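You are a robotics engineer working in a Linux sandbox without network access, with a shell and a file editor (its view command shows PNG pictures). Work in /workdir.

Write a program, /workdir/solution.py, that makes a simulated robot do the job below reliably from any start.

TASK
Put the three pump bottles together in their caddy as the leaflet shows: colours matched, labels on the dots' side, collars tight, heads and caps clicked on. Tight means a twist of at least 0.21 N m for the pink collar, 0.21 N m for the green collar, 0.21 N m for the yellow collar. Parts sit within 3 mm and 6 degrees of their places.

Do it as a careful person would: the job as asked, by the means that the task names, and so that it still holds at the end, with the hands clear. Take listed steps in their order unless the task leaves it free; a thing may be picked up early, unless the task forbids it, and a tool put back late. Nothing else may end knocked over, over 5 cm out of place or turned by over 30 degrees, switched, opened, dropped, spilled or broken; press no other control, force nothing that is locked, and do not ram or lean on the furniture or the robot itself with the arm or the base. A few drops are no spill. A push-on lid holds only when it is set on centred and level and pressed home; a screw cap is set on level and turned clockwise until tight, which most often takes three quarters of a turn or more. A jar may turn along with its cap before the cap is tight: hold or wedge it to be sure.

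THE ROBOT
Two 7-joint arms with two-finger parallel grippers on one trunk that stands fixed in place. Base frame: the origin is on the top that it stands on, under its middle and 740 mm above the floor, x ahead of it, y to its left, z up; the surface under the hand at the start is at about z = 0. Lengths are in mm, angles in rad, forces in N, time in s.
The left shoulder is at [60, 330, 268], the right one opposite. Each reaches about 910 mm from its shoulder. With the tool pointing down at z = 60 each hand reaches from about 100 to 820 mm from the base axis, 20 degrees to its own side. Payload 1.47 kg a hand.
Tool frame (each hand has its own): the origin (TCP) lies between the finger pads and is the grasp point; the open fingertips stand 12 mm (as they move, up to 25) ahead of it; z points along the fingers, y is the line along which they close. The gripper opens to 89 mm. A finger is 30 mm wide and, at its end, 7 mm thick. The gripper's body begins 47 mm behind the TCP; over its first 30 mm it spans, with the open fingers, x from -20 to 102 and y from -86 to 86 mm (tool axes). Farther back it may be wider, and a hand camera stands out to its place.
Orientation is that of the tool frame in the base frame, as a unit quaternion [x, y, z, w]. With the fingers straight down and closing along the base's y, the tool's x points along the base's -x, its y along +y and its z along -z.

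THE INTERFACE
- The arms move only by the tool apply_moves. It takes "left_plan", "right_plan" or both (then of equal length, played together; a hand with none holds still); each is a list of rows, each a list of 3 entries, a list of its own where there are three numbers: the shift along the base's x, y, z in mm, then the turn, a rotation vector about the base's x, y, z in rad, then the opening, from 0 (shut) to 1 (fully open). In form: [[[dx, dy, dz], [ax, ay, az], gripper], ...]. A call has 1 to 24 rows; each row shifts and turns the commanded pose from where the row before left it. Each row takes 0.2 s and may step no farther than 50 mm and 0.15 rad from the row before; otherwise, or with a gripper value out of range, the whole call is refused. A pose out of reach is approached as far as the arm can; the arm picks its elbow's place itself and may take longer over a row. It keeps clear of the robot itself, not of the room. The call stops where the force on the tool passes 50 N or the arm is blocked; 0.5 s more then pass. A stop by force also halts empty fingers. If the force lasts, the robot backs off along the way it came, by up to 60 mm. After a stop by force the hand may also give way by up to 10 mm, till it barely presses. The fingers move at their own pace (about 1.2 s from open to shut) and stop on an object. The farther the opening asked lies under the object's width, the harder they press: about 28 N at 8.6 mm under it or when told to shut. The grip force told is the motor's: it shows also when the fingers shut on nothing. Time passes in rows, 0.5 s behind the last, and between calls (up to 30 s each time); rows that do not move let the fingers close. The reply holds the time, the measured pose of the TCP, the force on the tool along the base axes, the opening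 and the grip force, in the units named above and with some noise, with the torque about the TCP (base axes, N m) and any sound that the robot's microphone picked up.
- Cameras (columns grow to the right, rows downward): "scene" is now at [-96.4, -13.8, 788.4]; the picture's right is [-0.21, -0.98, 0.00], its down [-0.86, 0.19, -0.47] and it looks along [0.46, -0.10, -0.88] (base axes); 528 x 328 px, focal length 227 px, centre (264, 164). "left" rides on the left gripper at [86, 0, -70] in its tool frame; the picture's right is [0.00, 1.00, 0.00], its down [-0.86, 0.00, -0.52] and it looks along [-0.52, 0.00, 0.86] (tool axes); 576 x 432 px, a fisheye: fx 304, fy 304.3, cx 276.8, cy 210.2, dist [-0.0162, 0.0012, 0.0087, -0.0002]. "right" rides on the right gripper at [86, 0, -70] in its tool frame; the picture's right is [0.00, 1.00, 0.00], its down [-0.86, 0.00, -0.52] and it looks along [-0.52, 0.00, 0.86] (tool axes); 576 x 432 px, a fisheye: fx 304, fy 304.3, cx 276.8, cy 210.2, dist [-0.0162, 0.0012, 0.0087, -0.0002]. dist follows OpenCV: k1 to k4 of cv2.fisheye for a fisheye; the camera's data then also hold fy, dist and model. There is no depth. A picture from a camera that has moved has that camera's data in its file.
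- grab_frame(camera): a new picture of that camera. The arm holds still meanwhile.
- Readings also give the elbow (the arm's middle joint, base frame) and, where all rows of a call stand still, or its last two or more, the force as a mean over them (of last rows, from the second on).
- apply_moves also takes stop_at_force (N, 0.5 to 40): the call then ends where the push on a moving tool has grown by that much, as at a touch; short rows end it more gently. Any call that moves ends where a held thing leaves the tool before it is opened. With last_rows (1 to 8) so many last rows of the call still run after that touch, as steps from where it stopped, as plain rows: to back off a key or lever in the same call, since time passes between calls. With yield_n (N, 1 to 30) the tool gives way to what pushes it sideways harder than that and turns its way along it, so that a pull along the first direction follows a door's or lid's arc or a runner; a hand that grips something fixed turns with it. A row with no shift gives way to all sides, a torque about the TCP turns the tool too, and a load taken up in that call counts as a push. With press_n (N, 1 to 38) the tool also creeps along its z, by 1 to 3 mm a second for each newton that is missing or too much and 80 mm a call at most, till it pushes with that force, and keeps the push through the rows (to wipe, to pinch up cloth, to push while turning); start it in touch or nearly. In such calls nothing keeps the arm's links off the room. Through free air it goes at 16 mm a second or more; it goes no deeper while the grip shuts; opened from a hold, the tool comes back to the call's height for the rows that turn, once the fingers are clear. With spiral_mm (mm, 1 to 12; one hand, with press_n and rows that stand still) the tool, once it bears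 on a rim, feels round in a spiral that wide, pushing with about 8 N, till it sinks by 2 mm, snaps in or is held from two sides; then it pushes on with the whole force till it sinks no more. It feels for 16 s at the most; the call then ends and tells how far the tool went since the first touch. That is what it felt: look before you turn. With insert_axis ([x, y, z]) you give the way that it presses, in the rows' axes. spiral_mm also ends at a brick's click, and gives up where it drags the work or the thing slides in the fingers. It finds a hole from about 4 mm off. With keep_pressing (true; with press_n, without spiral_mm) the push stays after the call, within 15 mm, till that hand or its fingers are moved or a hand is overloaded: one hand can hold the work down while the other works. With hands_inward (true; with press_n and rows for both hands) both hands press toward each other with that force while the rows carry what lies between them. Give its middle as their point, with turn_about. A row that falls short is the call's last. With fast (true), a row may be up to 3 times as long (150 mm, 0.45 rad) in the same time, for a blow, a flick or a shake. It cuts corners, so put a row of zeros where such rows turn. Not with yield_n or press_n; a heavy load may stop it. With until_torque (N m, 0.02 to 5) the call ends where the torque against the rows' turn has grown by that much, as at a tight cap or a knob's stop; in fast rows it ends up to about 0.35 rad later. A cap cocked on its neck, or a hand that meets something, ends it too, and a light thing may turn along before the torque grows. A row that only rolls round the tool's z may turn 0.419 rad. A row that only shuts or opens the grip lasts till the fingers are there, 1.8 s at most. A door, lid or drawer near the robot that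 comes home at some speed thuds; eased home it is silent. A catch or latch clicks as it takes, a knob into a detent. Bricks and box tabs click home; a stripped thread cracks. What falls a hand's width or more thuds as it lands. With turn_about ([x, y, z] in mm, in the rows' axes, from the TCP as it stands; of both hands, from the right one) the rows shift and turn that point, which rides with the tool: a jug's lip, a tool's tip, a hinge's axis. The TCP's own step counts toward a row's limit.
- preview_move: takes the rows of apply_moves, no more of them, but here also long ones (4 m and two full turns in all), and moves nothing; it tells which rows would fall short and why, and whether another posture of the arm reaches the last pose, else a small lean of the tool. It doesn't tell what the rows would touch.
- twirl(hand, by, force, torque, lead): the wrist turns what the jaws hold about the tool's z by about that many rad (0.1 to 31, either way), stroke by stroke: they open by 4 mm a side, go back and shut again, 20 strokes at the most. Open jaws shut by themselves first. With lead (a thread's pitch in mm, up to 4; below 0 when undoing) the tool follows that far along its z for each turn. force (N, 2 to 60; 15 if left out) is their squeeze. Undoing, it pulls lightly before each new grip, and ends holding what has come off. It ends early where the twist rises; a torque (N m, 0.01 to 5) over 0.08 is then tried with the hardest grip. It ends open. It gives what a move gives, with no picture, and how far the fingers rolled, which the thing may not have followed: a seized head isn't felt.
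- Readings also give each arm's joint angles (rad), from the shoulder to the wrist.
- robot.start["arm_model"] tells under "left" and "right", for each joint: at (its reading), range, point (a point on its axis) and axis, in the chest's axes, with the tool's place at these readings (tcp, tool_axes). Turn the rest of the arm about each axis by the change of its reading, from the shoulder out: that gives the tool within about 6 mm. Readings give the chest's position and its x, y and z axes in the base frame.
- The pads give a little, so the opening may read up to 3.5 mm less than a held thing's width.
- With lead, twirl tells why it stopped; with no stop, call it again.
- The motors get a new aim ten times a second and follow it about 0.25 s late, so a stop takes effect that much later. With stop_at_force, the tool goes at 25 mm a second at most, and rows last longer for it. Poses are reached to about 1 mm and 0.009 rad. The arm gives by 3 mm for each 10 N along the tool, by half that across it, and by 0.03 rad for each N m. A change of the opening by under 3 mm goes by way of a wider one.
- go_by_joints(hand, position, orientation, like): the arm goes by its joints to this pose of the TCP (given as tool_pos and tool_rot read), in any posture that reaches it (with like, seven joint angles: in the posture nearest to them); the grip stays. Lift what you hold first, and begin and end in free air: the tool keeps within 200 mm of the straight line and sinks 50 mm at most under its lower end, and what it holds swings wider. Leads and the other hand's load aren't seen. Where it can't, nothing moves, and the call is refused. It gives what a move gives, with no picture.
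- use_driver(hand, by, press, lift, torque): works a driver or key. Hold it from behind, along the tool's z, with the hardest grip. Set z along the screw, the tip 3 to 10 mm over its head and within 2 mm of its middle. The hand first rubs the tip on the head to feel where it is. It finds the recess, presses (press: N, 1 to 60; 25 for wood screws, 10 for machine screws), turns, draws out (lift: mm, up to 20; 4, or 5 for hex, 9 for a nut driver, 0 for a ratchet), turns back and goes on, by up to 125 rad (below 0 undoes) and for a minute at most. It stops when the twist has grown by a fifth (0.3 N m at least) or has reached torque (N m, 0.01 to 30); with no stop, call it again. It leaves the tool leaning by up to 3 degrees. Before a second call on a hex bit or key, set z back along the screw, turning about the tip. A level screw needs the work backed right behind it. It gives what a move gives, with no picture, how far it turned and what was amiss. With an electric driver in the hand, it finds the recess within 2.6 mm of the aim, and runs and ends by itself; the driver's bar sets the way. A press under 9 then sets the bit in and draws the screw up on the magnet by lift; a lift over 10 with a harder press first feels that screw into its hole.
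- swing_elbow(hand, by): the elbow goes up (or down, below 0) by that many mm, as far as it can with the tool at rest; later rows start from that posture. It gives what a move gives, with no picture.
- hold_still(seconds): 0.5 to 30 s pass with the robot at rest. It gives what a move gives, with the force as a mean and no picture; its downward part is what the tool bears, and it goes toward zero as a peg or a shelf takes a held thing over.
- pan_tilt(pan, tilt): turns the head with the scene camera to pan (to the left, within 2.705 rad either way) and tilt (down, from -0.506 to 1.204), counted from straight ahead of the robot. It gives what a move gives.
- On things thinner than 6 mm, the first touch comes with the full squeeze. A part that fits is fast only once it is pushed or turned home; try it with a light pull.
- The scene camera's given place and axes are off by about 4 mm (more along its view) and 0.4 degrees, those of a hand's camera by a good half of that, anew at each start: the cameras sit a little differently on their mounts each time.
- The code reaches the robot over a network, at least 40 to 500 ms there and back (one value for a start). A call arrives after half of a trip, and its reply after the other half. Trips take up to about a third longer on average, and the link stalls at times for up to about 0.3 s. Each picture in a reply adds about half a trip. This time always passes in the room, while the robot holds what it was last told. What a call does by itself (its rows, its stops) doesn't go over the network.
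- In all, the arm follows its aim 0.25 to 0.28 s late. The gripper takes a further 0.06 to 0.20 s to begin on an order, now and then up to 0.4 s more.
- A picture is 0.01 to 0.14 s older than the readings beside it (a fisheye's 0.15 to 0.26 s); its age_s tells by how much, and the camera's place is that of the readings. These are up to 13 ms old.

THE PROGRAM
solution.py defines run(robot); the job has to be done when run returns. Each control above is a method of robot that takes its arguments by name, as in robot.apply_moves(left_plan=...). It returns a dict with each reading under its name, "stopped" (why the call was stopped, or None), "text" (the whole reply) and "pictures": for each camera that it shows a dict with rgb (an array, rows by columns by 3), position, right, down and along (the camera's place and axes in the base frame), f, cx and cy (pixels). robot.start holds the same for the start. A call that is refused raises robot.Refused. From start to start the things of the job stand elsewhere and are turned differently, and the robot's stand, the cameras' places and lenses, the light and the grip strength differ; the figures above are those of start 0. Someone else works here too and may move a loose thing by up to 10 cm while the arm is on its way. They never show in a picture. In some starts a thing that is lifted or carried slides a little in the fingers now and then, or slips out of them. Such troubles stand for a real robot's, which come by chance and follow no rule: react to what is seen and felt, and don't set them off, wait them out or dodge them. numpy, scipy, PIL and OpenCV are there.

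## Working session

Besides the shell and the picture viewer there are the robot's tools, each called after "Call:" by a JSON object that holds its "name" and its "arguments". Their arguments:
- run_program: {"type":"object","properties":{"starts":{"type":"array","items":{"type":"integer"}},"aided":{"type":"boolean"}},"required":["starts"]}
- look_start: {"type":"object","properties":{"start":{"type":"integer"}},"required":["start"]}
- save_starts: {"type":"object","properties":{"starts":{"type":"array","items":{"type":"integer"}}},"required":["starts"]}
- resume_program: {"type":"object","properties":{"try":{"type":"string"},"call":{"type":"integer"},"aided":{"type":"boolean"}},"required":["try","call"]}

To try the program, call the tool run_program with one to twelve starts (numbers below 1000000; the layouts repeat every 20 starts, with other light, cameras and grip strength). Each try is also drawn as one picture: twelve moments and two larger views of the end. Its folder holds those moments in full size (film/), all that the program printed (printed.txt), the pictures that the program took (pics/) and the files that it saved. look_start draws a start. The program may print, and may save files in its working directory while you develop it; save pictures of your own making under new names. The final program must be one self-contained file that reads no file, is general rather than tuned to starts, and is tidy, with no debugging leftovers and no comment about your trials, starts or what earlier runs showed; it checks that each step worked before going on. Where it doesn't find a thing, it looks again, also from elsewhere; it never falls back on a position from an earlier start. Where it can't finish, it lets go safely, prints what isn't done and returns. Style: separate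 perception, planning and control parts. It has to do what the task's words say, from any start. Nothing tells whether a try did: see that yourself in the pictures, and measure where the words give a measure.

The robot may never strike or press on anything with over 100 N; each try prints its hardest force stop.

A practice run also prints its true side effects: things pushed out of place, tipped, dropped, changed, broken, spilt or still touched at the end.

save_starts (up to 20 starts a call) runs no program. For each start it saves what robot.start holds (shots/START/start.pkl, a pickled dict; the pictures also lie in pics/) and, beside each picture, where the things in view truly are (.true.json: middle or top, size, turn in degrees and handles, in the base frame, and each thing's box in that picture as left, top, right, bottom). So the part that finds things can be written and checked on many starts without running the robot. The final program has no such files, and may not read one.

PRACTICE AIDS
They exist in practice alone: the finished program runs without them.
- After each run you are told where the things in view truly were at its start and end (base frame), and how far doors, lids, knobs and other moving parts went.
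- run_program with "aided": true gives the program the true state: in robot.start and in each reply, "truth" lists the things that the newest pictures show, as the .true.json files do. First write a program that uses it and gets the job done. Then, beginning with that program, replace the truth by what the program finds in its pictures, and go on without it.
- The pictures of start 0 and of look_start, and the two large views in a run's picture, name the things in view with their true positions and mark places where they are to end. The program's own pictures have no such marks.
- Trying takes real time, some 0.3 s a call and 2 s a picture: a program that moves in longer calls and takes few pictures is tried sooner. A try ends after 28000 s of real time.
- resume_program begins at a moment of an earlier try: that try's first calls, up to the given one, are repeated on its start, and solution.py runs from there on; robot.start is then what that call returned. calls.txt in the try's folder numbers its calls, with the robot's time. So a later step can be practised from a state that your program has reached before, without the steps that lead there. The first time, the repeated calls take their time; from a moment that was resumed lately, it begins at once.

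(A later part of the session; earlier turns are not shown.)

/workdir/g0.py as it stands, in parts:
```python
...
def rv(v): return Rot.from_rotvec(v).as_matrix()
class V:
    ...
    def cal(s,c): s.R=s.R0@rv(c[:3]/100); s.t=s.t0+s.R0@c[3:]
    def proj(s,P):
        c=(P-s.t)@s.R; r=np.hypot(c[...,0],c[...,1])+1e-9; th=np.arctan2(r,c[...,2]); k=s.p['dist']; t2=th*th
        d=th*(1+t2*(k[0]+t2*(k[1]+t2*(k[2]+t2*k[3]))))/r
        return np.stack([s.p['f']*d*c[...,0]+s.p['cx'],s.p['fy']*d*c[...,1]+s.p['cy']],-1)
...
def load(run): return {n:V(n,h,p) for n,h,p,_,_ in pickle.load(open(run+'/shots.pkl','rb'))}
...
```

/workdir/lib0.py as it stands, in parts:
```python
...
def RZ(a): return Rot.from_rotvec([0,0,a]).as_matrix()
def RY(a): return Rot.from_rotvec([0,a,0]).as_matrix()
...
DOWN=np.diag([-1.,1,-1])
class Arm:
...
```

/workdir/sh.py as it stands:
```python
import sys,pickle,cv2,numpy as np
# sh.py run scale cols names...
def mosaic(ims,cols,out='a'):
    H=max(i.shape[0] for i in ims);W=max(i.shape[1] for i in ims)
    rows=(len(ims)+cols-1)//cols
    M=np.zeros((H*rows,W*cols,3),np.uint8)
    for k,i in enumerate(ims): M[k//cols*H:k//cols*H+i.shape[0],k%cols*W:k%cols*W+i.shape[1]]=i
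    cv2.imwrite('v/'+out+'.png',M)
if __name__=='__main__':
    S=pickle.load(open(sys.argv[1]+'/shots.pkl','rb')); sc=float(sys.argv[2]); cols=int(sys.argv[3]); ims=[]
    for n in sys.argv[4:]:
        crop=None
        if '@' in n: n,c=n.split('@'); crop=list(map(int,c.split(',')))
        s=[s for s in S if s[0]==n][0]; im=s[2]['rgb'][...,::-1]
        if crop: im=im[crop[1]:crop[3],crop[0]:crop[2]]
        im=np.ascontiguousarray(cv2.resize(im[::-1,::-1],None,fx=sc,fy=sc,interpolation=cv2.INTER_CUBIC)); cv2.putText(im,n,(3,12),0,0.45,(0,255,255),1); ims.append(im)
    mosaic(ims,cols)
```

View /workdir/v/a.png

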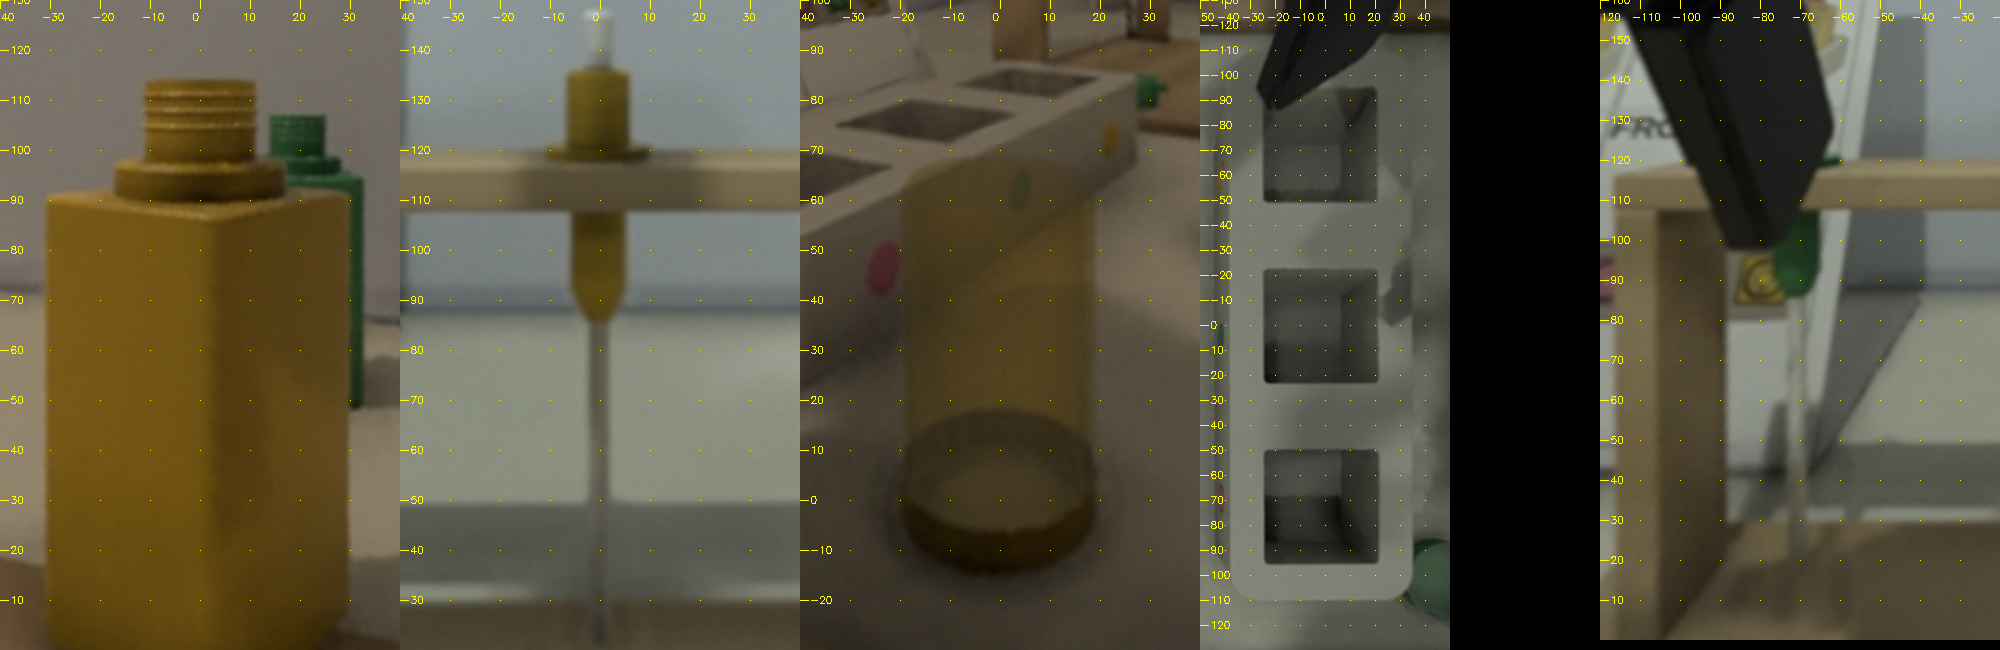

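```bash
cd /workdir && cat > geo_fit.py <<'E'
from g0 import *
from scipy.spatial import ConvexHull
W=load('runs/004_start15')
def lathe(prof,n=40,c=(0,0)):
    a=np.arange(n)*2*np.pi/n
    return np.vstack([np.c_[c[0]+r*np.cos(a),c[1]+r*np.sin(a),np.full(n,z)] for r,z in prof])
def rbox(hx,hy,r,zs,c=(0,0)):
    P=[]
    for q,(sx,sy) in enumerate([(1,1),(-1,1),(-1,-1),(1,-1)]):
        for a in np.linspace(0,np.pi/2,5)+q*np.pi/2: P.append((sx,sy,np.cos(a),np.sin(a)))
    P=np.array(P)
    return np.vstack([np.c_[c[0]+P[:,0]*(hx-r)+(r-i)*P[:,2],c[1]+P[:,1]*(hy-r)+(r-i)*P[:,3],np.full(len(P),z)] for z,i in zs])
G=dict(bw=23,br=3.5,bh=83,bc=1.,rr=17.3,rh=89,nr=11.2,nh=106,cr=15.5,ch=18,cc=1.,hr=8.5,hh=15,hc=.7,zr=2.7,zl=14.5,zz=11,kr=19.3,kh=64,kc=1.5,kb=19.5,pl=5.7,pb=-32,pk=-25,pf=10.5,pt=2,pu=6.4,ph=18,
  dl=114,dw=38,dr=10,dh=40,pp=75,pw=23.8,pw2=23.8,bias=0.)
def shape(kind,g):
    if kind=='bottle': return [rbox(g['bw'],g['bw'],g['br'],[(0,g['bc']),(g['bc'],0),(g['bh']-g['bc'],0),(g['bh'],g['bc'])]),lathe([(g['rr'],g['bh']),(g['rr'],g['rh'])]),lathe([(g['nr'],g['rh']),(g['nr'],g['nh'])])]
    if kind=='collar': return [lathe([(g['cr'],0),(g['cr'],g['ch']-g['cc']),(g['cr']-g['cc'],g['ch'])])]
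    if kind=='head':
        n=lathe([(g['zr'],6),(g['zr'],g['zl'])],16); return [lathe([(g['hr'],0),(g['hr'],g['hh']-g['hc']),(g['hr']-g['hc'],g['hh'])]),np.c_[n[:,0],-n[:,2],n[:,1]+g['zz']]]
    if kind=='cap': return [lathe([(g['kb'],0),(g['kb'],8)]),lathe([(g['kr'],8),(g['kr'],g['kh']-g['kc']),(g['kr']-g['kc'],g['kh'])])]
    if kind=='pump': return [lathe([(3,g['pb']),(g['pl'],g['pk']),(g['pl'],0)]),lathe([(g['pf'],0),(g['pf'],g['pt'])]),lathe([(g['pu'],g['pt']),(g['pu'],g['ph'])])]
    if kind=='caddy': return [rbox(g['dl'],g['dw'],g['dr'],[(g['dh'],0)])]+[rbox(g['pw'],g['pw2'],1,[(g['dh'],0)],(k*g['pp'],0)) for k in(-1,0,1)]
def feat(rgb,col):
    L=np.log(rgb+10); u=L[...,0]-L[...,1]; v=L[...,2]-L[...,1]
    return {'pink':.9*u+.45*v,'green':-u*.9-.2*v,'yellow':(-v+.4*u)*.7}[col]
def outline(v,S,union=True,step=2.0):
    c=np.vstack(S).mean(0); z=c-v.t; dist=np.linalg.norm(z); z/=dist; x=np.cross(z,[.3,.9,.1]); x/=np.linalg.norm(x); B=np.c_[x,np.cross(z,x),z]
    H=[];out=[]
    for P in S:
        q=(P-v.t)@B; q=q[:,:2]/q[:,2:]*304; i=cv2.convexHull(q.astype(np.float32),returnPoints=False)[:,0]; H.append((q[i],i))
    for k,(q,i) in enumerate(H):
        e=np.roll(q,-1,0)-q; l=np.linalg.norm(e,axis=1); cum=np.r_[0,np.cumsum(l)]; s=np.arange(0,cum[-1],step); j=np.searchsorted(cum,s,'right')-1; f=(s-cum[j])/l[j]
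        p=q[j]+f[:,None]*e[j]; ok=np.ones(len(p),bool)
        for m,(q2,_) in enumerate(H):
            if m==k or not union: continue
            e2=np.roll(q2,-1,0)-q2; n2=np.c_[e2[:,1],-e2[:,0]]/(np.linalg.norm(e2,axis=1)[:,None]+1e-9)
            ok&=(p@n2.T-(q2*n2).sum(1)).max(1)>2
        out.append((k,i[j][ok],np.roll(i,-1)[j][ok],f[ok]))
    return out
def pts(S,o): return np.vstack([S[k][i]*(1-f[:,None])+S[k][j]*f[:,None] for k,i,j,f in o])
def tang(S,o): return np.vstack([S[k][j]-S[k][i] for k,i,j,f in o])
def measure(v,P,T,col,L,thr):
    uv=v.proj(P); t=v.proj(P+T/np.linalg.norm(T,axis=1)[:,None]*.1)-uv; t/=np.linalg.norm(t,axis=1)[:,None]; n=np.c_[t[:,1],-t[:,0]]
    s=np.arange(-L-4,L+4.1,.5); q=(uv[:,None]+s[None,:,None]*n[:,None]).astype(np.float32)
    C=cv2.remap(v.rgb,q[...,0],q[...,1],cv2.INTER_LINEAR); N=np.arange(len(P))
    if col:
        F=np.maximum(feat(C,col),0); sc=(F[:,2:-14]+F[:,4:-12])/2-(F[:,12:-4]+F[:,14:-2])/2
    else:
        F=np.log(C.mean(2)+10); sc=abs(F[:,6:-10]-F[:,10:-6])
    k=(sc*(1-.3*(s[8:-8]/L)**2)).argmax(1); ok=sc[N,k]>thr; k=k+8
    idx=k[:,None]+np.arange(-7,8); Wd=C[N[:,None],idx]; ci=Wd[:,:3].mean(1); co=Wd[:,-3:].mean(1); d=ci-co
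    al=np.clip(((Wd-co[:,None])*d[:,None]).sum(2)/((d*d).sum(1)[:,None]+1e-6),-.2,1.2)
    e=s[k]+(al[:,2:-2].sum(1)-5.5)*.5
    ok&=(uv[:,1]<385)&(uv[:,1]>6)&(uv[:,0]>25)&(uv[:,0]<550)&(co.max(1)>45)&(ci.max(1)>35)&(np.linalg.norm(d,axis=1)>12)&(abs(e-s[k])<1.2)
    ok&=~((uv[:,1]>255)&(abs(uv[:,0]-277)>95))
    return uv+e[:,None]*n,n,ok
d2r=np.pi/180
O={'yb':('bottle','yellow',[488,320,8,162],['b0','b1','b2','b3']),'gb':('bottle','green',[641,333,0,-74],['b2']),
 'yc':('collar','yellow',[291,-49,0,0],['cal0.0','cal1.2','cal2.4','calb','calc','cald','cale','post','caddytop2']),
 'ph':('head','pink',[207,-65,0,161],['calb','calc','cald','cale','post','cal1.2','cal2.4']),'yh':('head','yellow',[220,-132,0,138],['calb','calc','cald','cale','cal1.2']),
 'pk':('cap','pink',[218,120,0,0],['c0','c1','post','calc','cal1.2']),'yk':('cap','yellow',[299,114,0,0],['c0','c1','c2','calc','cal1.2']),
 'gp':('pump','green',[463,-220,116,0],['rack0','rack1','rack2']),'yp':('pump','yellow',[463,-290,116,0],['rack0','rack1','rack2']),'pp':('pump','pink',[463,-360,116,0],['rack1','rack2']),
 'cd':('caddy',None,[395,0,0,-90],['cal0.0','cal1.2','cal2.4','caddytop','caddytop2','cald','cale','c0','c1','c2'])}
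gk=list(G); x0=np.r_[np.zeros(12),[G[k] for k in gk],np.concatenate([O[o][2] for o in O])].astype(float)
sig=np.r_[[.5]*3,[3]*3,[.5]*3,[3]*3,[2]*len(gk),[1,1,.3,3]*len(O)]
def unpack(x):
    for v in W.values(): v.cal(x[:6] if v.h=='left' else x[6:12])
    g=dict(zip(gk,x[12:])); S={}
    for i,o in enumerate(O):
        p=x[12+len(gk)+4*i:][:4]; R=rv([0,0,p[3]*d2r]); S[o]=[s@R.T+p[:3] for s in shape(O[o][0],g)]
    return g,S
x=x0.copy()
for it,L in enumerate([9,7,5,3,2,2]):
    g,S=unpack(x); M=[]
    for o in O:
        for n in O[o][3]:
            v=W[n]; ol=outline(v,S[o],O[o][0]!='caddy'); P=pts(S[o],ol)
            e,nn,ok=measure(v,P,tang(S[o],ol),O[o][1],L,.12 if O[o][0] in('cap','caddy') else .3); M.append((o,n,ol,e[ok],nn[ok],ok))
    def res(x,split=False):
        g,S=unpack(x); r=[((W[n].proj(pts(S[o],ol)[ok])-e)*nn).sum(1)+(g['bias'] if O[o][1] else 0) for o,n,ol,e,nn,ok in M]
        return r if split else np.concatenate(r)
    for _ in range(3):
        r=res(x); J=np.array([(res(x+np.eye(len(x))[i]*.01)-r)/.01 for i in range(len(x))]).T
        w=1/(1+(r/(L/4))**2)**2/.6**2; H=J.T@(J*w[:,None])+np.diag(sig**-2.); x=x-np.linalg.solve(H,J.T@(w*r)+(x-x0)/sig**2)
    print(it,len(r),np.median(abs(r)))
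sd=np.sqrt(np.diag(np.linalg.inv(H)))
print(x[:12],sd[:12]); print(' '.join(f'{k}={a:.2f}({b:.1f})' for k,a,b in zip(gk,x[12:],sd[12:])))
for i,o in enumerate(O): print(o,x[12+len(gk)+4*i:][:4],O[o][2])
print(' '.join(f'{m[0]}/{m[1]}:{len(r)},{np.median(abs(r)) if len(r) else 0:.2f}' for m,r in zip(M,res(x,True))))
g,S=unpack(x); ims=[]
for o,n in[('yb','b3'),('yb','b1'),('yc','cale'),('ph','cald'),('ph','calb'),('yk','c2'),('yp','rack2'),('yp','rack1'),('cd','caddytop'),('cd','cal1.2')]:
    v=W[n]; uv=v.proj(pts(S[o],outline(v,S[o],o!='cd'))); c=(uv.max(0)+uv.min(0))/2; k=380/(np.ptp(uv,axis=0).max()+10); A=np.array([[k,0,190-k*c[0]],[0,k,190-k*c[1]]])
    im=cv2.warpAffine(v.p['rgb'][...,::-1],A,(380,380),flags=cv2.INTER_CUBIC)
    for p in uv@A[:,:2].T+A[:,2]: cv2.circle(im,(int(round(p[0])),int(round(p[1]))),0,(255,255,0),1)
    ims.append(im)
mosaic(ims,5)
E
time python3 geo_fit.py
```

```text
0 6826 0.23719526142649094
1 6914 0.2178618409717631
2 6925 0.21313299976979383
3 6919 0.2043547144982673
4 6885 0.193420438706144
5 6868 0.19189703666328528
[ 0.16  0.22 -0.23 -1.22  0.53  2.52 -0.14  0.4  -0.14 -0.29  1.51 -4.47] [0.05 0.05 0.04 0.11 0.12 0.12 0.02 0.02 0.02 0.05 0.07 0.1 ]
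bw=22.36(0.2) br=4.94(0.2) bh=83.10(0.2) bc=-0.64(0.2) rr=17.10(0.2) rh=88.83(0.2) nr=11.05(0.1) nh=106.18(0.2) cr=15.57(0.1) ch=18.36(1.4) cc=0.64(1.4) hr=8.45(0.1) hh=14.94(1.4) hc=0.76(1.4) zr=2.36(0.1) zl=14.75(0.1) zz=10.51(0.3) kr=19.27(0.1) kh=63.95(0.3) kc=1.93(0.2) kb=20.17(0.1) pl=5.63(0.1) pb=-31.61(0.1) pk=-25.96(0.3) pf=10.61(0.1) pt=2.74(0.2) pu=6.49(0.1) ph=17.00(0.1) dl=113.66(0.0) dw=37.90(0.0) dr=11.93(0.2) dh=39.79(0.3) pp=74.84(0.0) pw=23.70(0.0) pw2=23.72(0.0) bias=-0.48(0.1)
yb [488.45 319.26   7.82 161.75] [488, 320, 8, 162]
gb [641.55 332.17  -0.1  -70.91] [641, 333, 0, -74]
yc [291.36 -48.95  -0.2    0.22] [291, -49, 0, 0]
ph [207.5  -65.29  -0.29 159.34] [207, -65, 0, 161]
yh [ 220.81 -132.71   -0.11  136.71] [220, -132, 0, 138]
pk [218.02 119.46  -0.21  -1.04] [218, 120, 0, 0]
yk [299.14 112.84  -0.18   0.53] [299, 114, 0, 0]
gp [ 463.2  -220.49  115.94   -0.56] [463, -220, 116, 0]
yp [ 463.02 -289.91  116.07    0.63] [463, -290, 116, 0]
pp [ 463.27 -359.4   116.     -0.18] [463, -360, 116, 0]
cd [395.26  -0.35  -0.   -90.02] [395, 0, 0, -90]
yb/b0:154,0.18 yb/b1:120,0.16 yb/b2:146,0.17 yb/b3:270,0.15 gb/b2:76,0.17 yc/cal0.0:58,0.16 yc/cal1.2:46,0.20 yc/cal2.4:49,0.24 yc/calb:48,0.23 yc/calc:71,0.19 yc/cald:76,0.20 yc/cale:80,0.21 yc/post:42,0.40 yc/caddytop2:62,0.15 ph/calb:33,0.32 ph/calc:36,0.26 ph/cald:50,0.28 ph/cale:35,0.18 ph/post:24,0.47 ph/cal1.2:18,0.21 ph/cal2.4:27,0.50 yh/calb:47,0.26 yh/calc:52,0.22 yh/cald:47,0.20 yh/cale:40,0.26 yh/cal1.2:21,0.17 pk/c0:132,0.27 pk/c1:119,0.26 pk/post:55,0.20 pk/calc:5,0.07 pk/cal1.2:30,0.38 yk/c0:131,0.19 yk/c1:113,0.27 yk/c2:103,0.28 yk/calc:0,0.00 yk/cal1.2:38,0.21 gp/rack0:21,0.28 gp/rack1:46,0.45 gp/rack2:86,0.17 yp/rack0:22,0.27 yp/rack1:33,0.53 yp/rack2:93,0.11 pp/rack1:31,0.35 pp/rack2:53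,0.29 cd/cal0.0:485,0.17 cd/cal1.2:483,0.22 cd/cal2.4:420,0.22 cd/caddytop:708,0.11 cd/caddytop2:668,0.17 cd/cald:191,0.22 cd/cale:443,0.18 cd/c0:243,0.15 cd/c1:169,0.13 cd/c2:219,0.45
real	0m14.865s
user	0m16.442s
sys	0m0.221s
```

View /workdir/v/a.png

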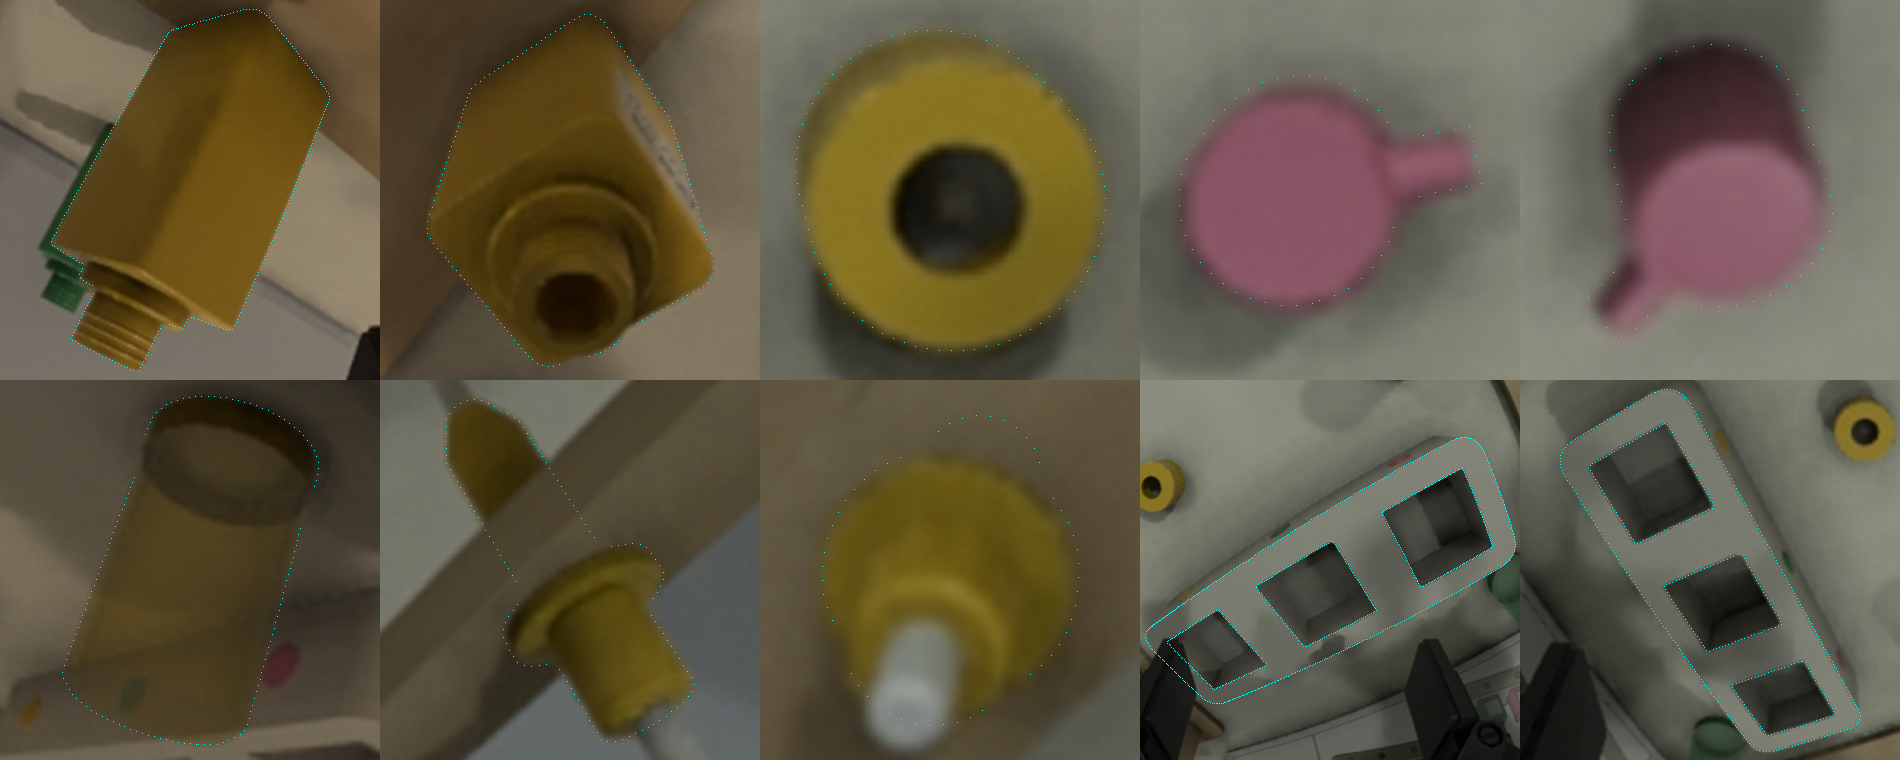

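```bash
cd /workdir && cat > kin0.py <<'E'
class Kin:
    def __init__(s,m,chest):
        s.at=np.array(m['at']); s.lim=np.array(m['range']); s.pt=np.array(m['point'])+chest; a=np.array(m['axis']); s.ax=a/np.linalg.norm(a,axis=1)[:,None]
        s.tcp=np.array(m['tcp'])+chest; s.R0=Rot.from_matrix(np.array(m['tool_axes']).T).as_matrix()
    def fk(s,q):
        R=np.eye(3);t=np.zeros(3);P=[];A=[]; Rs=Rot.from_rotvec(s.ax*(q-s.at)[:,None]).as_matrix()
        for p,a,Ri in zip(s.pt,s.ax,Rs):
            P.append(R@p+t);A.append(R@a); t=t+R@(p-Ri@p); R=R@Ri
        return R@s.tcp+t,R@s.R0,np.array(P),np.array(A)
    def step(s,q,p,R,n=4,w=None,rest=None):
        q=np.array(q,float)
        for _ in range(n):
            t,Rq,P,A=s.fk(q); J=np.r_[np.cross(A,t-P).T/300,A.T]; e=np.r_[(p-t)/300,Rot.from_matrix(R@Rq.T).as_rotvec()]
            k=np.linalg.norm(e)
            if k>.4: e*=.4/k
            Ji=J.T@np.linalg.inv(J@J.T+1e-4*np.eye(6)); dq=Ji@e
            if rest is not None: z=np.zeros(7); z[[2,4]]=-.3*q[[2,4]]; dq+=z-Ji@(J@z)
            q+=dq
        return q
    def natural(s,p,R):
        d=p-s.pt[0]; a=np.arctan2(d[1],d[0]); sg=s.ax[0,2]; best=None
        for q7 in(-2,0,2):
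            q=s.step([a*sg,0,0,2,0,1.3,q7],p,R,30,rest=1); q[6]=(q[6]+np.pi)%(2*np.pi)-np.pi
            if np.linalg.norm(s.fk(q)[0]-p)<1: return q
E
cat lib0.py kin0.py > solution.py; cat >> solution.py <<'E'
import time
def run(robot):
    np.set_printoptions(precision=2,suppress=True,linewidth=200)
    A=Arm(robot); K={h:Kin(robot.start['arm_model'][h],np.array(robot.start['chest position'])) for h in('left','right')}
    D=lambda yaw,tilt=0: RZ(yaw)@RY(-tilt)@DOWN
    def jump(h,p,R,q=None):
        p=np.array(p,float); q=K[h].natural(p,R) if q is None else np.array(q); t=time.time(); t0=A.last['time_s']
        try: A.last=robot.go_by_joints(hand=h,position=p.tolist(),orientation=Rot.from_matrix(R).as_quat().tolist(),like=q.tolist())
        except robot.Refused as e: print('refused',p,q,e); return
        l=A.last; print('jump',h,p,'dt %.1f real %.1f'%(l['time_s']-t0,time.time()-t),np.array(l[h+'_tool_pos'])-p,q,l[h+'_joint angles']-q,l['stopped']); A.p[h]=p;A.R[h]=R
    def go(h,p,R,**kw):
        p=np.array(p,float); q=np.array(A.last[h+'_joint angles']); p0,R0=A.p[h],A.R[h]; w=Rot.from_matrix(R@R0.T).as_rotvec(); t=time.time(); t0=A.last['time_s']
        for f in np.linspace(0,1,30)[1:]: q=K[h].step(q,p0+f*(p-p0),Rot.from_rotvec(w*f).as_matrix()@R0,2)
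        l=A.go(h,p,R,**kw); print('go',h,p,'dt %.1f real %.1f'%(l['time_s']-t0,time.time()-t),np.array(l[h+'_tool_pos'])-p,q,l[h+'_joint angles']-q,l[h+'_elbow'])
    jump('left',[300,450,330],D(-1.0)); print(A.last['text'][:200])
    h='right'
    jump(h,[400,-330,300],D(0.5))
    jump(h,[400,-100,300],D(-1.5))
    go(h,[400,-100,150],D(-1.5))
    go(h,[300,-450,200],D(-1.5))
    go(h,[300,-450,200],D(-3.0))
    go(h,[300,-100,200],D(-2.0))
    go(h,[300,-100,200],D(-0.5))
    go(h,[300,-100,200],D(-0.5,0.7))
    go(h,[300,-100,250],D(-0.5,-0.5))
    go(h,[400,-100,250],D(-0.5))
    go(h,[180,0,250],D(-0.5))
    go(h,[300,-330,250],D(-2))
    go(h,[150,-600,250],D(-3))
    jump(h,[300,-600,300],D(1.5))
    jump(h,[600,-400,300],D(-3))
    jump(h,[300,-330,250],D(-3))
    jump(h,[300,-330,250],D(-3),K[h].step([1.2,-.8,-1.2,2.5,-.8,1.3,0],np.array([300,-330,250.]),D(-3),30))
    jump(h,[300,-330,250],D(-3))
    # probe what the robot calls too near to itself
    for yaw in(-3.14,-1.57,0.):
      jump(h,[60,-580,250],D(yaw-1.57))
      for tilt in(0,0.35,0.6):
        w=np.array([1,0,0.])*tilt
        rows=[[[0,0,-220],w.tolist(),0.5]]+[[[0,10,0],[0,0,0],0.5]]*20
        print(yaw,tilt,robot.preview_move(right_plan=rows)['text'][:420])
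E
```

```text
(no output)
```

Call:
{"name": "run_program", "arguments": {"starts": [15,1]}}

```text
start 15: the program ran to its end; ended at 66 s after 31 calls; force stops 0; side effects: none; picture: runs/005_start15/film.png
truly, at the start (base frame, mm): bottle caddy middle [395.0, 0.0, 20.0], turned -90.0 degrees; pink bottle middle [128.0, 426.0, 53.0], turned -38.0 degrees; pink pump middle [463.0, -360.0, 83.0], turned -90.0 degrees; green bottle middle [641.0, 333.0, 53.0], turned -74.0 degrees; green pump middle [463.0, -220.0, 83.0], turned -90.0 degrees; yellow bottle middle [488.0, 320.0, 61.0], turned 162.0 degrees; yellow pump middle [463.0, -290.0, 83.0], turned -90.0 degrees; pink collar middle [183.0, -349.0, 9.0], turned 71.0 degrees; pink pump head middle [208.0, -62.0, 8.0], turned 161.0 degrees; pink travel cap middle [218.0, 120.0, 32.0], turned -92.0 degrees; green collar middle [422.0, -445.0, 9.0], turned -82.0 degrees; green pump head middle [385.0, -187.0, 16.0], turned -101.0 degrees; green travel cap middle [473.0, 120.0, 32.0], turned 104.0 degrees; yellow collar middle [291.0, -49.0, 9.0], turned -139.0 degrees; yellow pump head middle [222.0, -130.0, 8.0], turned 138.0 degrees; yellow travel cap middle [299.0, 114.0, 32.0], turned 19.0 degrees
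truly, at the end (base frame, mm): bottle caddy middle [395.0, 0.0, 20.0], turned -90.0 degrees; pink bottle middle [128.0, 426.0, 53.0], turned -38.0 degrees; pink pump middle [463.0, -360.0, 83.0], turned -90.0 degrees; green bottle middle [641.0, 333.0, 53.0], turned -74.0 degrees; green pump middle [463.0, -220.0, 83.0], turned -90.0 degrees; yellow bottle middle [488.0, 320.0, 61.0], turned 162.0 degrees; yellow pump middle [463.0, -290.0, 83.0], turned -90.0 degrees; pink collar middle [183.0, -349.0, 9.0], turned 71.0 degrees; pink pump head middle [208.0, -62.0, 8.0], turned 161.0 degrees; pink travel cap middle [218.0, 120.0, 32.0], turned -92.0 degrees; green collar middle [422.0, -445.0, 9.0], turned -82.0 degrees; green pump head middle [385.0, -187.0, 16.0], turned -101.0 degrees; green travel cap middle [473.0, 120.0, 32.0], turned 104.0 degrees; yellow collar middle [291.0, -49.0, 9.0], turned -139.0 degrees; yellow pump head middle [222.0, -130.0, 8.0], turned 138.0 degrees; yellow travel cap middle [299.0, 114.0, 32.0], turned 19.0 degrees
8  2.62 -0.5   1.52  0.43] [-0.06  0.03  0.03  0.01  0.03 -0.03 -0.04] None
jump right [ 300. -330.  250.] dt 1.7 real 1.3 [-0.3 -0.1 -0.3] [-0.01 -0.86  0.01  2.66  0.    1.34 -0.15] [ 0. -0. -0.  0. -0. -0. -0.] None
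jump right [  60. -580.  250.] dt 3.4 real 2.8 [ 1.1 -0.1  0.1] [-1.58 -0.81  0.01  2.64  0.    1.32 -0.01] [-0.01  0.    0.01 -0.    0.01 -0.   -0.  ] None
-3.14 0 right hand would fall short: row 9, 10, 11, 12, 13, 14, 15, 16, 17, 18, 19, 20, 21 (row 9: joint 4 at its end (1 is at the shoulder); short by 10.0 mm and 0.0 rad; no clear posture reaches the last pose from here)
-3.14 0.35 right hand would fall short: row 18, 19, 20, 21 (row 18: the arm would meet the robot's body; short by 10.0 mm and 0.0 rad; no clear posture reaches the last pose from here)
-3.14 0.6 right hand would fall short: row 19, 20, 21 (row 19: the arm would meet the robot's body; short by 11.0 mm and 0.0 rad; no clear posture reaches the last pose from here)
jump right [  60. -580.  250.] dt 3.1 real 2.0 [ 1.3 -0.1 -0.2] [-1.57 -0.81  0.    2.64  0.    1.32 -1.57] [-0.03  0.    0.03  0.    0.02 -0.   -0.02] None
-1.57 0 right hand would fall short: row 9, 10, 11, 12, 13, 14, 15, 16, 17, 18, 19, 20, 21 (row 9: joint 4 at its end (1 is at the shoulder); short by 9.0 mm and 0.0 rad; no clear posture reaches the last pose from here)
-1.57 0.35 right hand would fall short: row 14, 15, 16, 17, 18, 19, 20, 21 (row 14: the arm would meet the robot's body; short by 5.0 mm and 0.0 rad; no clear posture reaches the last pose from here)
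-1.57 0.6 right hand would fall short: row 15, 16, 17, 18, 19, 20, 21 (row 15: the arm would meet the robot's body; short by 7.0 mm and 0.0 rad; no clear posture reaches the last pose from here)
jump right [  60. -580.  250.] dt 2.9 real 2.6 [0.2 0.3 0.2] [-1.57 -0.81 -0.    2.64 -0.    1.32 -3.14] [ 0.18 -0.01 -0.14 -0.   -0.1   0.01  0.11] None
0.0 0 right hand would fall short: row 9, 10, 11, 12, 13, 14, 15, 16, 17, 18, 19, 20, 21 (row 9: joint 4 at its end (1 is at the shoulder); short by 9.0 mm and 0.0 rad; no clear posture reaches the last pose from here)
0.0 0.35 right hand would fall short: row 13, 14, 15, 16, 17, 18, 19, 20, 21 (row 13: the arm would meet the robot's body; short by 9.0 mm and 0.0 rad; no clear posture reaches the last pose from here)
0.0 0.6 right hand would fall short: row 16, 17, 18, 19, 20, 21 (row 16: the arm would meet the robot's body; short by 9.0 mm and 0.0 rad; no clear posture reaches the last pose from here)

start 1: the program ran to its end; ended at 70 s after 31 calls; force stops 0; side effects: none; picture: runs/005_start1/film.png
truly, at the start (base frame, mm): bottle caddy middle [395.0, 0.0, 20.0], turned -90.0 degrees; pink bottle middle [410.0, 166.0, 61.0], turned 162.0 degrees; pink pump middle [463.0, -360.0, 83.0], turned -90.0 degrees; green bottle middle [583.0, 348.0, 53.0], turned 5.0 degrees; green pump middle [463.0, -220.0, 83.0], turned -90.0 degrees; yellow bottle middle [262.0, 448.0, 53.0], turned -180.0 degrees; yellow pump middle [463.0, -290.0, 83.0], turned -90.0 degrees; pink collar middle [252.0, 16.0, 9.0], turned -23.0 degrees; pink pump head middle [338.0, -331.0, 16.0], turned -174.0 degrees; pink travel cap middle [253.0, -53.0, 32.0], turned 155.0 degrees; green collar middle [180.0, -366.0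, 9.0], turned 179.0 degrees; green pump head middle [464.0, -13.0, 8.0], turned -58.0 degrees; green travel cap middle [122.0, 122.0, 32.0], turned 36.0 degrees; yellow collar middle [260.0, -296.0, 17.0], turned -101.0 degrees; yellow pump head middle [367.0, -287.0, 16.0], turned -118.0 degrees; yellow travel cap middle [194.0, 317.0, 19.0], turned 88.0 degrees
truly, at the end (base frame, mm): bottle caddy middle [395.0, 0.0, 20.0], turned -90.0 degrees; pink bottle middle [410.0, 166.0, 61.0], turned 162.0 degrees; pink pump middle [463.0, -360.0, 83.0], turned -90.0 degrees; green bottle middle [583.0, 348.0, 53.0], turned 5.0 degrees; green pump middle [463.0, -220.0, 83.0], turned -90.0 degrees; yellow bottle middle [262.0, 448.0, 53.0], turned -180.0 degrees; yellow pump middle [463.0, -290.0, 83.0], turned -90.0 degrees; pink collar middle [252.0, 16.0, 9.0], turned -23.0 degrees; pink pump head middle [338.0, -331.0, 16.0], turned -174.0 degrees; pink travel cap middle [253.0, -53.0, 32.0], turned 155.0 degrees; green collar middle [180.0, -366.0, 9.0], turned 179.0 degrees; green pump head middle [464.0, -13.0, 8.0], turned -58.0 degrees; green travel cap middle [122.0, 122.0, 32.0], turned 36.0 degrees; yellow collar middle [260.0, -296.0, 17.0], turned -101.0 degrees; yellow pump head middle [367.0, -287.0, 16.0], turned -118.0 degrees; yellow travel cap middle [194.0, 317.0, 19.0], turned 88.0 degrees
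2  0.43] [-0.06  0.03  0.03  0.01  0.03 -0.02 -0.05] None
jump right [ 300. -330.  250.] dt 1.9 real 1.4 [ 0.   0.1 -0.2] [-0.01 -0.86  0.01  2.66  0.    1.34 -0.15] [ 0.    0.   -0.    0.   -0.    0.    0.01] None
jump right [  60. -580.  250.] dt 2.9 real 2.6 [-0.2 -0.2  0.2] [-1.58 -0.81  0.01  2.64  0.    1.32 -0.01] [-0.01 -0.    0.    0.    0.01 -0.   -0.  ] None
-3.14 0 right hand would fall short: row 9, 10, 11, 12, 13, 14, 15, 16, 17, 18, 19, 20, 21 (row 9: joint 4 at its end (1 is at the shoulder); short by 10.0 mm and 0.0 rad; no clear posture reaches the last pose from here)
-3.14 0.35 right hand would fall short: row 18, 19, 20, 21 (row 18: the arm would meet the robot's body; short by 10.0 mm and 0.0 rad; no clear posture reaches the last pose from here)
-3.14 0.6 right hand would fall short: row 19, 20, 21 (row 19: the arm would meet the robot's body; short by 10.0 mm and 0.0 rad; no clear posture reaches the last pose from here)
jump right [  60. -580.  250.] dt 3.6 real 2.9 [ 0.1  0.  -0.1] [-1.57 -0.81  0.    2.64  0.    1.32 -1.57] [-0.04 -0.    0.03  0.    0.02 -0.   -0.02] None
-1.57 0 right hand would fall short: row 9, 10, 11, 12, 13, 14, 15, 16, 17, 18, 19, 20, 21 (row 9: joint 4 at its end (1 is at the shoulder); short by 10.0 mm and 0.0 rad; no clear posture reaches the last pose from here)
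-1.57 0.35 right hand would fall short: row 14, 15, 16, 17, 18, 19, 20, 21 (row 14: the arm would meet the robot's body; short by 5.0 mm and 0.0 rad; no clear posture reaches the last pose from here)
-1.57 0.6 right hand would fall short: row 15, 16, 17, 18, 19, 20, 21 (row 15: the arm would meet the robot's body; short by 7.0 mm and 0.0 rad; no clear posture reaches the last pose from here)
jump right [  60. -580.  250.] dt 3.4 real 2.7 [-0.4  0.   0.2] [-1.57 -0.81 -0.    2.64 -0.    1.32 -3.14] [ 0.18 -0.01 -0.14 -0.   -0.1   0.01  0.11] None
0.0 0 right hand would fall short: row 9, 10, 11, 12, 13, 14, 15, 16, 17, 18, 19, 20, 21 (row 9: joint 4 at its end (1 is at the shoulder); short by 9.0 mm and 0.0 rad; no clear posture reaches the last pose from here)
0.0 0.35 right hand would fall short: row 13, 14, 15, 16, 17, 18, 19, 20, 21 (row 13: the arm would meet the robot's body; short by 9.0 mm and 0.0 rad; no clear posture reaches the last pose from here)
0.0 0.6 right hand would fall short: row 16, 17, 18, 19, 20, 21 (row 16: the arm would meet the robot's body; short by 9.0 mm and 0.0 rad; no clear posture reaches the last pose from here)
```

```bash
cd /workdir; cat runs/*_start15/printed.txt | tail -42; ls -la --time-style=full-iso runs
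```

```text
b3 100.2 [ 1.   1.3 -0.7] [1.021, -1.59, -1.696, 3.019, -2.477, 1.065, -1.438] [-49.7, 607.9, 258.5]
c0 105.8 [ 1.9 -0.8 -1.4] [2.131, -1.293, -1.248, 2.606, -1.15, 1.487, -2.428] [248.4, 540.1, 366.3]
c1 110.0 [ 1.  -0.7  0.2] [2.033, -1.047, -1.236, 2.628, -1.028, 1.267, -1.025] [216.6, 529.0, 429.0]
c2 115.4 [ -0.3   1.5 -33.6] [0.997, -2.016, -1.696, 3.084, -1.412, 1.492, -3.06] [-38.4, 576.9, 134.6]
jump left [300. 450. 330.] dt 5.5 real 4.3 [-0.1  0.5  0.4] [-0.44 -0.72 -0.02  2.36 -0.01  1.5   1.69] [-0.01 -0.    0.   -0.    0.01 -0.   -0.01] None
time_s: 5.5
left_tool_pos: [299.9, 450.5, 330.4]
left_tool_rot: [0.479, 0.878, 0.0, 0.003]
left_wrist_force: [0.7, -0.2, 0.2]
left_moment: [0.04, -0.05, 0.0]
left_grip_width: 88.8
left_finger_force: 0
jump right [ 400. -330.  300.] dt 6.6 real 7.0 [-0.4  0.1 -0.2] [ 0.   -0.47 -0.    2.28 -0.    1.33  2.64] [-0.02 -0.    0.01  0.    0.01 -0.   -0.01] None
jump right [ 400. -100.  300.] dt 5.0 real 6.5 [ 0.   0.  -0.2] [ 0.59 -0.23  0.    2.08  0.    1.3  -1.05] [ 0.03  0.   -0.02 -0.   -0.01  0.    0.01] None
go right [ 400. -100.  150.] dt 1.5 real 1.5 [-0.1 -0.2  3.4] [ 0.62 -0.09 -0.03  2.38 -0.    0.85 -1.04] [-0.01 -0.    0.01 -0.01 -0.    0.01 -0.  ] [80.9, -316.5, 566.4]
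go right [ 300. -450.  200.] dt 3.2 real 2.9 [ 1.9 -1.6  0.8] [ 0.13 -0.81 -0.52  2.71 -0.4   1.21 -1.73] [-0.02  0.02  0.02 -0.01  0.01 -0.01 -0.02] [-111.0, -377.5, 505.7]
go right [ 300. -450.  200.] dt 3.6 real 3.4 [ 0.2 -0.8  0.6] [-0.24 -0.72 -0.2   2.72 -0.15  1.13 -0.47] [ 0.  0. -0. -0. -0.  0. -0.] [-95.8, -305.3, 524.1]
go right [ 300. -100.  200.] dt 2.3 real 3.4 [ 0.8 -2.6 -3. ] [ 0.42 -0.46  0.32  2.55  0.16  1.05 -0.52] [ 0.01  0.   -0.01  0.01 -0.01 -0.01 -0.  ] [-24.3, -352.5, 554.2]
go right [ 300. -100.  200.] dt 2.9 real 3.3 [-0.4 -0.4  0.3] [ 0.7  -0.44  0.06  2.55  0.03  1.03 -1.9 ] [ 0.01 -0.01 -0.01  0.   -0.   -0.    0.  ] [-3.8, -378.4, 556.4]
go right [ 300. -100.  200.] dt 1.7 real 2.7 [-0.3  0.7  0.2] [ 0.57 -0.49  0.57  2.65 -0.53  1.   -1.24] [-0.02 -0.    0.02 -0.    0.02 -0.   -0.01] [-41.6, -358.1, 545.4]
go right [ 300. -100.  250.] dt 2.5 real 2.9 [1.1 0.  0.5] [ 0.7  -0.29 -0.2   2.29  0.37  1.42 -2.24] [ 0.01  0.   -0.01 -0.01 -0.    0.   -0.  ] [44.1, -357.8, 566.7]
go right [ 400. -100.  250.] dt 1.4 real 2.0 [0.5 1.5 1.9] [ 0.69 -0.21 -0.08  2.2  -0.02  1.15 -2.03] [-0.01  0.    0.   -0.01  0.01  0.01 -0.  ] [56.4, -338.5, 565.7]
go right [180.   0. 250.] dt 2.0 real 3.5 [ 1.9  5.1 -0.8] [ 0.9  -0.44  0.28  2.38  0.13  1.18 -1.53] [-0.    0.02  0.01 -0.01 -0.   -0.01  0.  ] [1.9, -376.7, 554.9]
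go right [ 300. -330.  250.] dt 2.9 real 4.1 [-2.4 -0.2 -0.9] [ 0.2  -0.87 -0.15  2.66 -0.11  1.35 -1.02] [ 0.01 -0.01 -0.01  0.   -0.01  0.01  0.01] [-127.3, -375.7, 497.2]
go right [ 150. -600.  250.] dt 3.0 real 3.6 [-2.8  1.   0.4] [-0.38 -0.89 -0.66  2.53 -0.5   1.41 -0.88] [-0.01 -0.01  0.    0.01 -0.    0.   -0.01] [-141.2, -281.8, 481.8]
jump right [ 300. -600.  300.] dt 2.8 real 3.7 [0.8 0.2 0.7] [-0.85 -0.4   0.01  2.23  0.    1.32  0.8 ] [ 0.02  0.   -0.02 -0.   -0.01  0.    0.01] None
jump right [ 600. -400.  300.] dt 2.8 real 3.2 [-0.3 -1.3 -1. ] [-0.13  0.23 -0.    1.55  0.    1.36 -0.27] [-0.01 -0.    0.01  0.   -0.   -0.   -0.  ] None
jump right [ 300. -330.  250.] dt 2.2 real 2.8 [ 0.  -0.7 -0.3] [-0.01 -0.86  0.01  2.66  0.    1.34 -0.15] [ 0. -0. -0.  0. -0. -0. -0.] None
jump right [ 300. -330.  250.] dt 2.5 real 2.3 [ 0.2  0.1 -0.4] [ 0.84 -1.07 -0.58  2.62 -0.5   1.52  0.43] [-0.06  0.03  0.03  0.01  0.03 -0.03 -0.04] None
jump right [ 300. -330.  250.] dt 1.7 real 1.3 [-0.3 -0.1 -0.3] [-0.01 -0.86  0.01  2.66  0.    1.34 -0.15] [ 0. -0. -0.  0. -0. -0. -0.] None
jump right [  60. -580.  250.] dt 3.4 real 2.8 [ 1.1 -0.1  0.1] [-1.58 -0.81  0.01  2.64  0.    1.32 -0.01] [-0.01  0.    0.01 -0.    0.01 -0.   -0.  ] None
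-3.14 0 right hand would fall short: row 9, 10, 11, 12, 13, 14, 15, 16, 17, 18, 19, 20, 21 (row 9: joint 4 at its end (1 is at the shoulder); short by 10.0 mm and 0.0 rad; no clear posture reaches the last pose from here)
-3.14 0.35 right hand would fall short: row 18, 19, 20, 21 (row 18: the arm would meet the robot's body; short by 10.0 mm and 0.0 rad; no clear posture reaches the last pose from here)
-3.14 0.6 right hand would fall short: row 19, 20, 21 (row 19: the arm would meet the robot's body; short by 11.0 mm and 0.0 rad; no clear posture reaches the last pose from here)
jump right [  60. -580.  250.] dt 3.1 real 2.0 [ 1.3 -0.1 -0.2] [-1.57 -0.81  0.    2.64  0.    1.32 -1.57] [-0.03  0.    0.03  0.    0.02 -0.   -0.02] None
-1.57 0 right hand would fall short: row 9, 10, 11, 12, 13, 14, 15, 16, 17, 18, 19, 20, 21 (row 9: joint 4 at its end (1 is at the shoulder); short by 9.0 mm and 0.0 rad; no clear posture reaches the last pose from here)
-1.57 0.35 right hand would fall short: row 14, 15, 16, 17, 18, 19, 20, 21 (row 14: the arm would meet the robot's body; short by 5.0 mm and 0.0 rad; no clear posture reaches the last pose from here)
-1.57 0.6 right hand would fall short: row 15, 16, 17, 18, 19, 20, 21 (row 15: the arm would meet the robot's body; short by 7.0 mm and 0.0 rad; no clear posture reaches the last pose from here)
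jump right [  60. -580.  250.] dt 2.9 real 2.6 [0.2 0.3 0.2] [-1.57 -0.81 -0.    2.64 -0.    1.32 -3.14] [ 0.18 -0.01 -0.14 -0.   -0.1   0.01  0.11] None
0.0 0 right hand would fall short: row 9, 10, 11, 12, 13, 14, 15, 16, 17, 18, 19, 20, 21 (row 9: joint 4 at its end (1 is at the shoulder); short by 9.0 mm and 0.0 rad; no clear posture reaches the last pose from here)
0.0 0.35 right hand would fall short: row 13, 14, 15, 16, 17, 18, 19, 20, 21 (row 13: the arm would meet the robot's body; short by 9.0 mm and 0.0 rad; no clear posture reaches the last pose from here)
0.0 0.6 right hand would fall short: row 16, 17, 18, 19, 20, 21 (row 16: the arm would meet the robot's body; short by 9.0 mm and 0.0 rad; no clear posture reaches the last pose from here)
total 28
drwxr-xr-x 7 agent agent 4096 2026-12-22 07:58:02.101336684 +0000 .
drwxr-xr-x 8 agent agent 4096 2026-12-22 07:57:33.444714222 +0000 ..
drwxr-xr-x 3 agent agent 4096 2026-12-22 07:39:36.037386357 +0000 002_start1
drwxr-xr-x 4 agent agent 4096 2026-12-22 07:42:27.501378656 +0000 003_start1
drwxr-xr-x 4 agent agent 4096 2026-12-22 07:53:41.141348404 +0000 004_start15
drwxr-xr-x 4 agent agent 4096 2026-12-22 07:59:30.453332717 +0000 005_start1
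drwxr-xr-x 4 agent agent 4096 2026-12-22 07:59:26.877332877 +0000 005_start15
```

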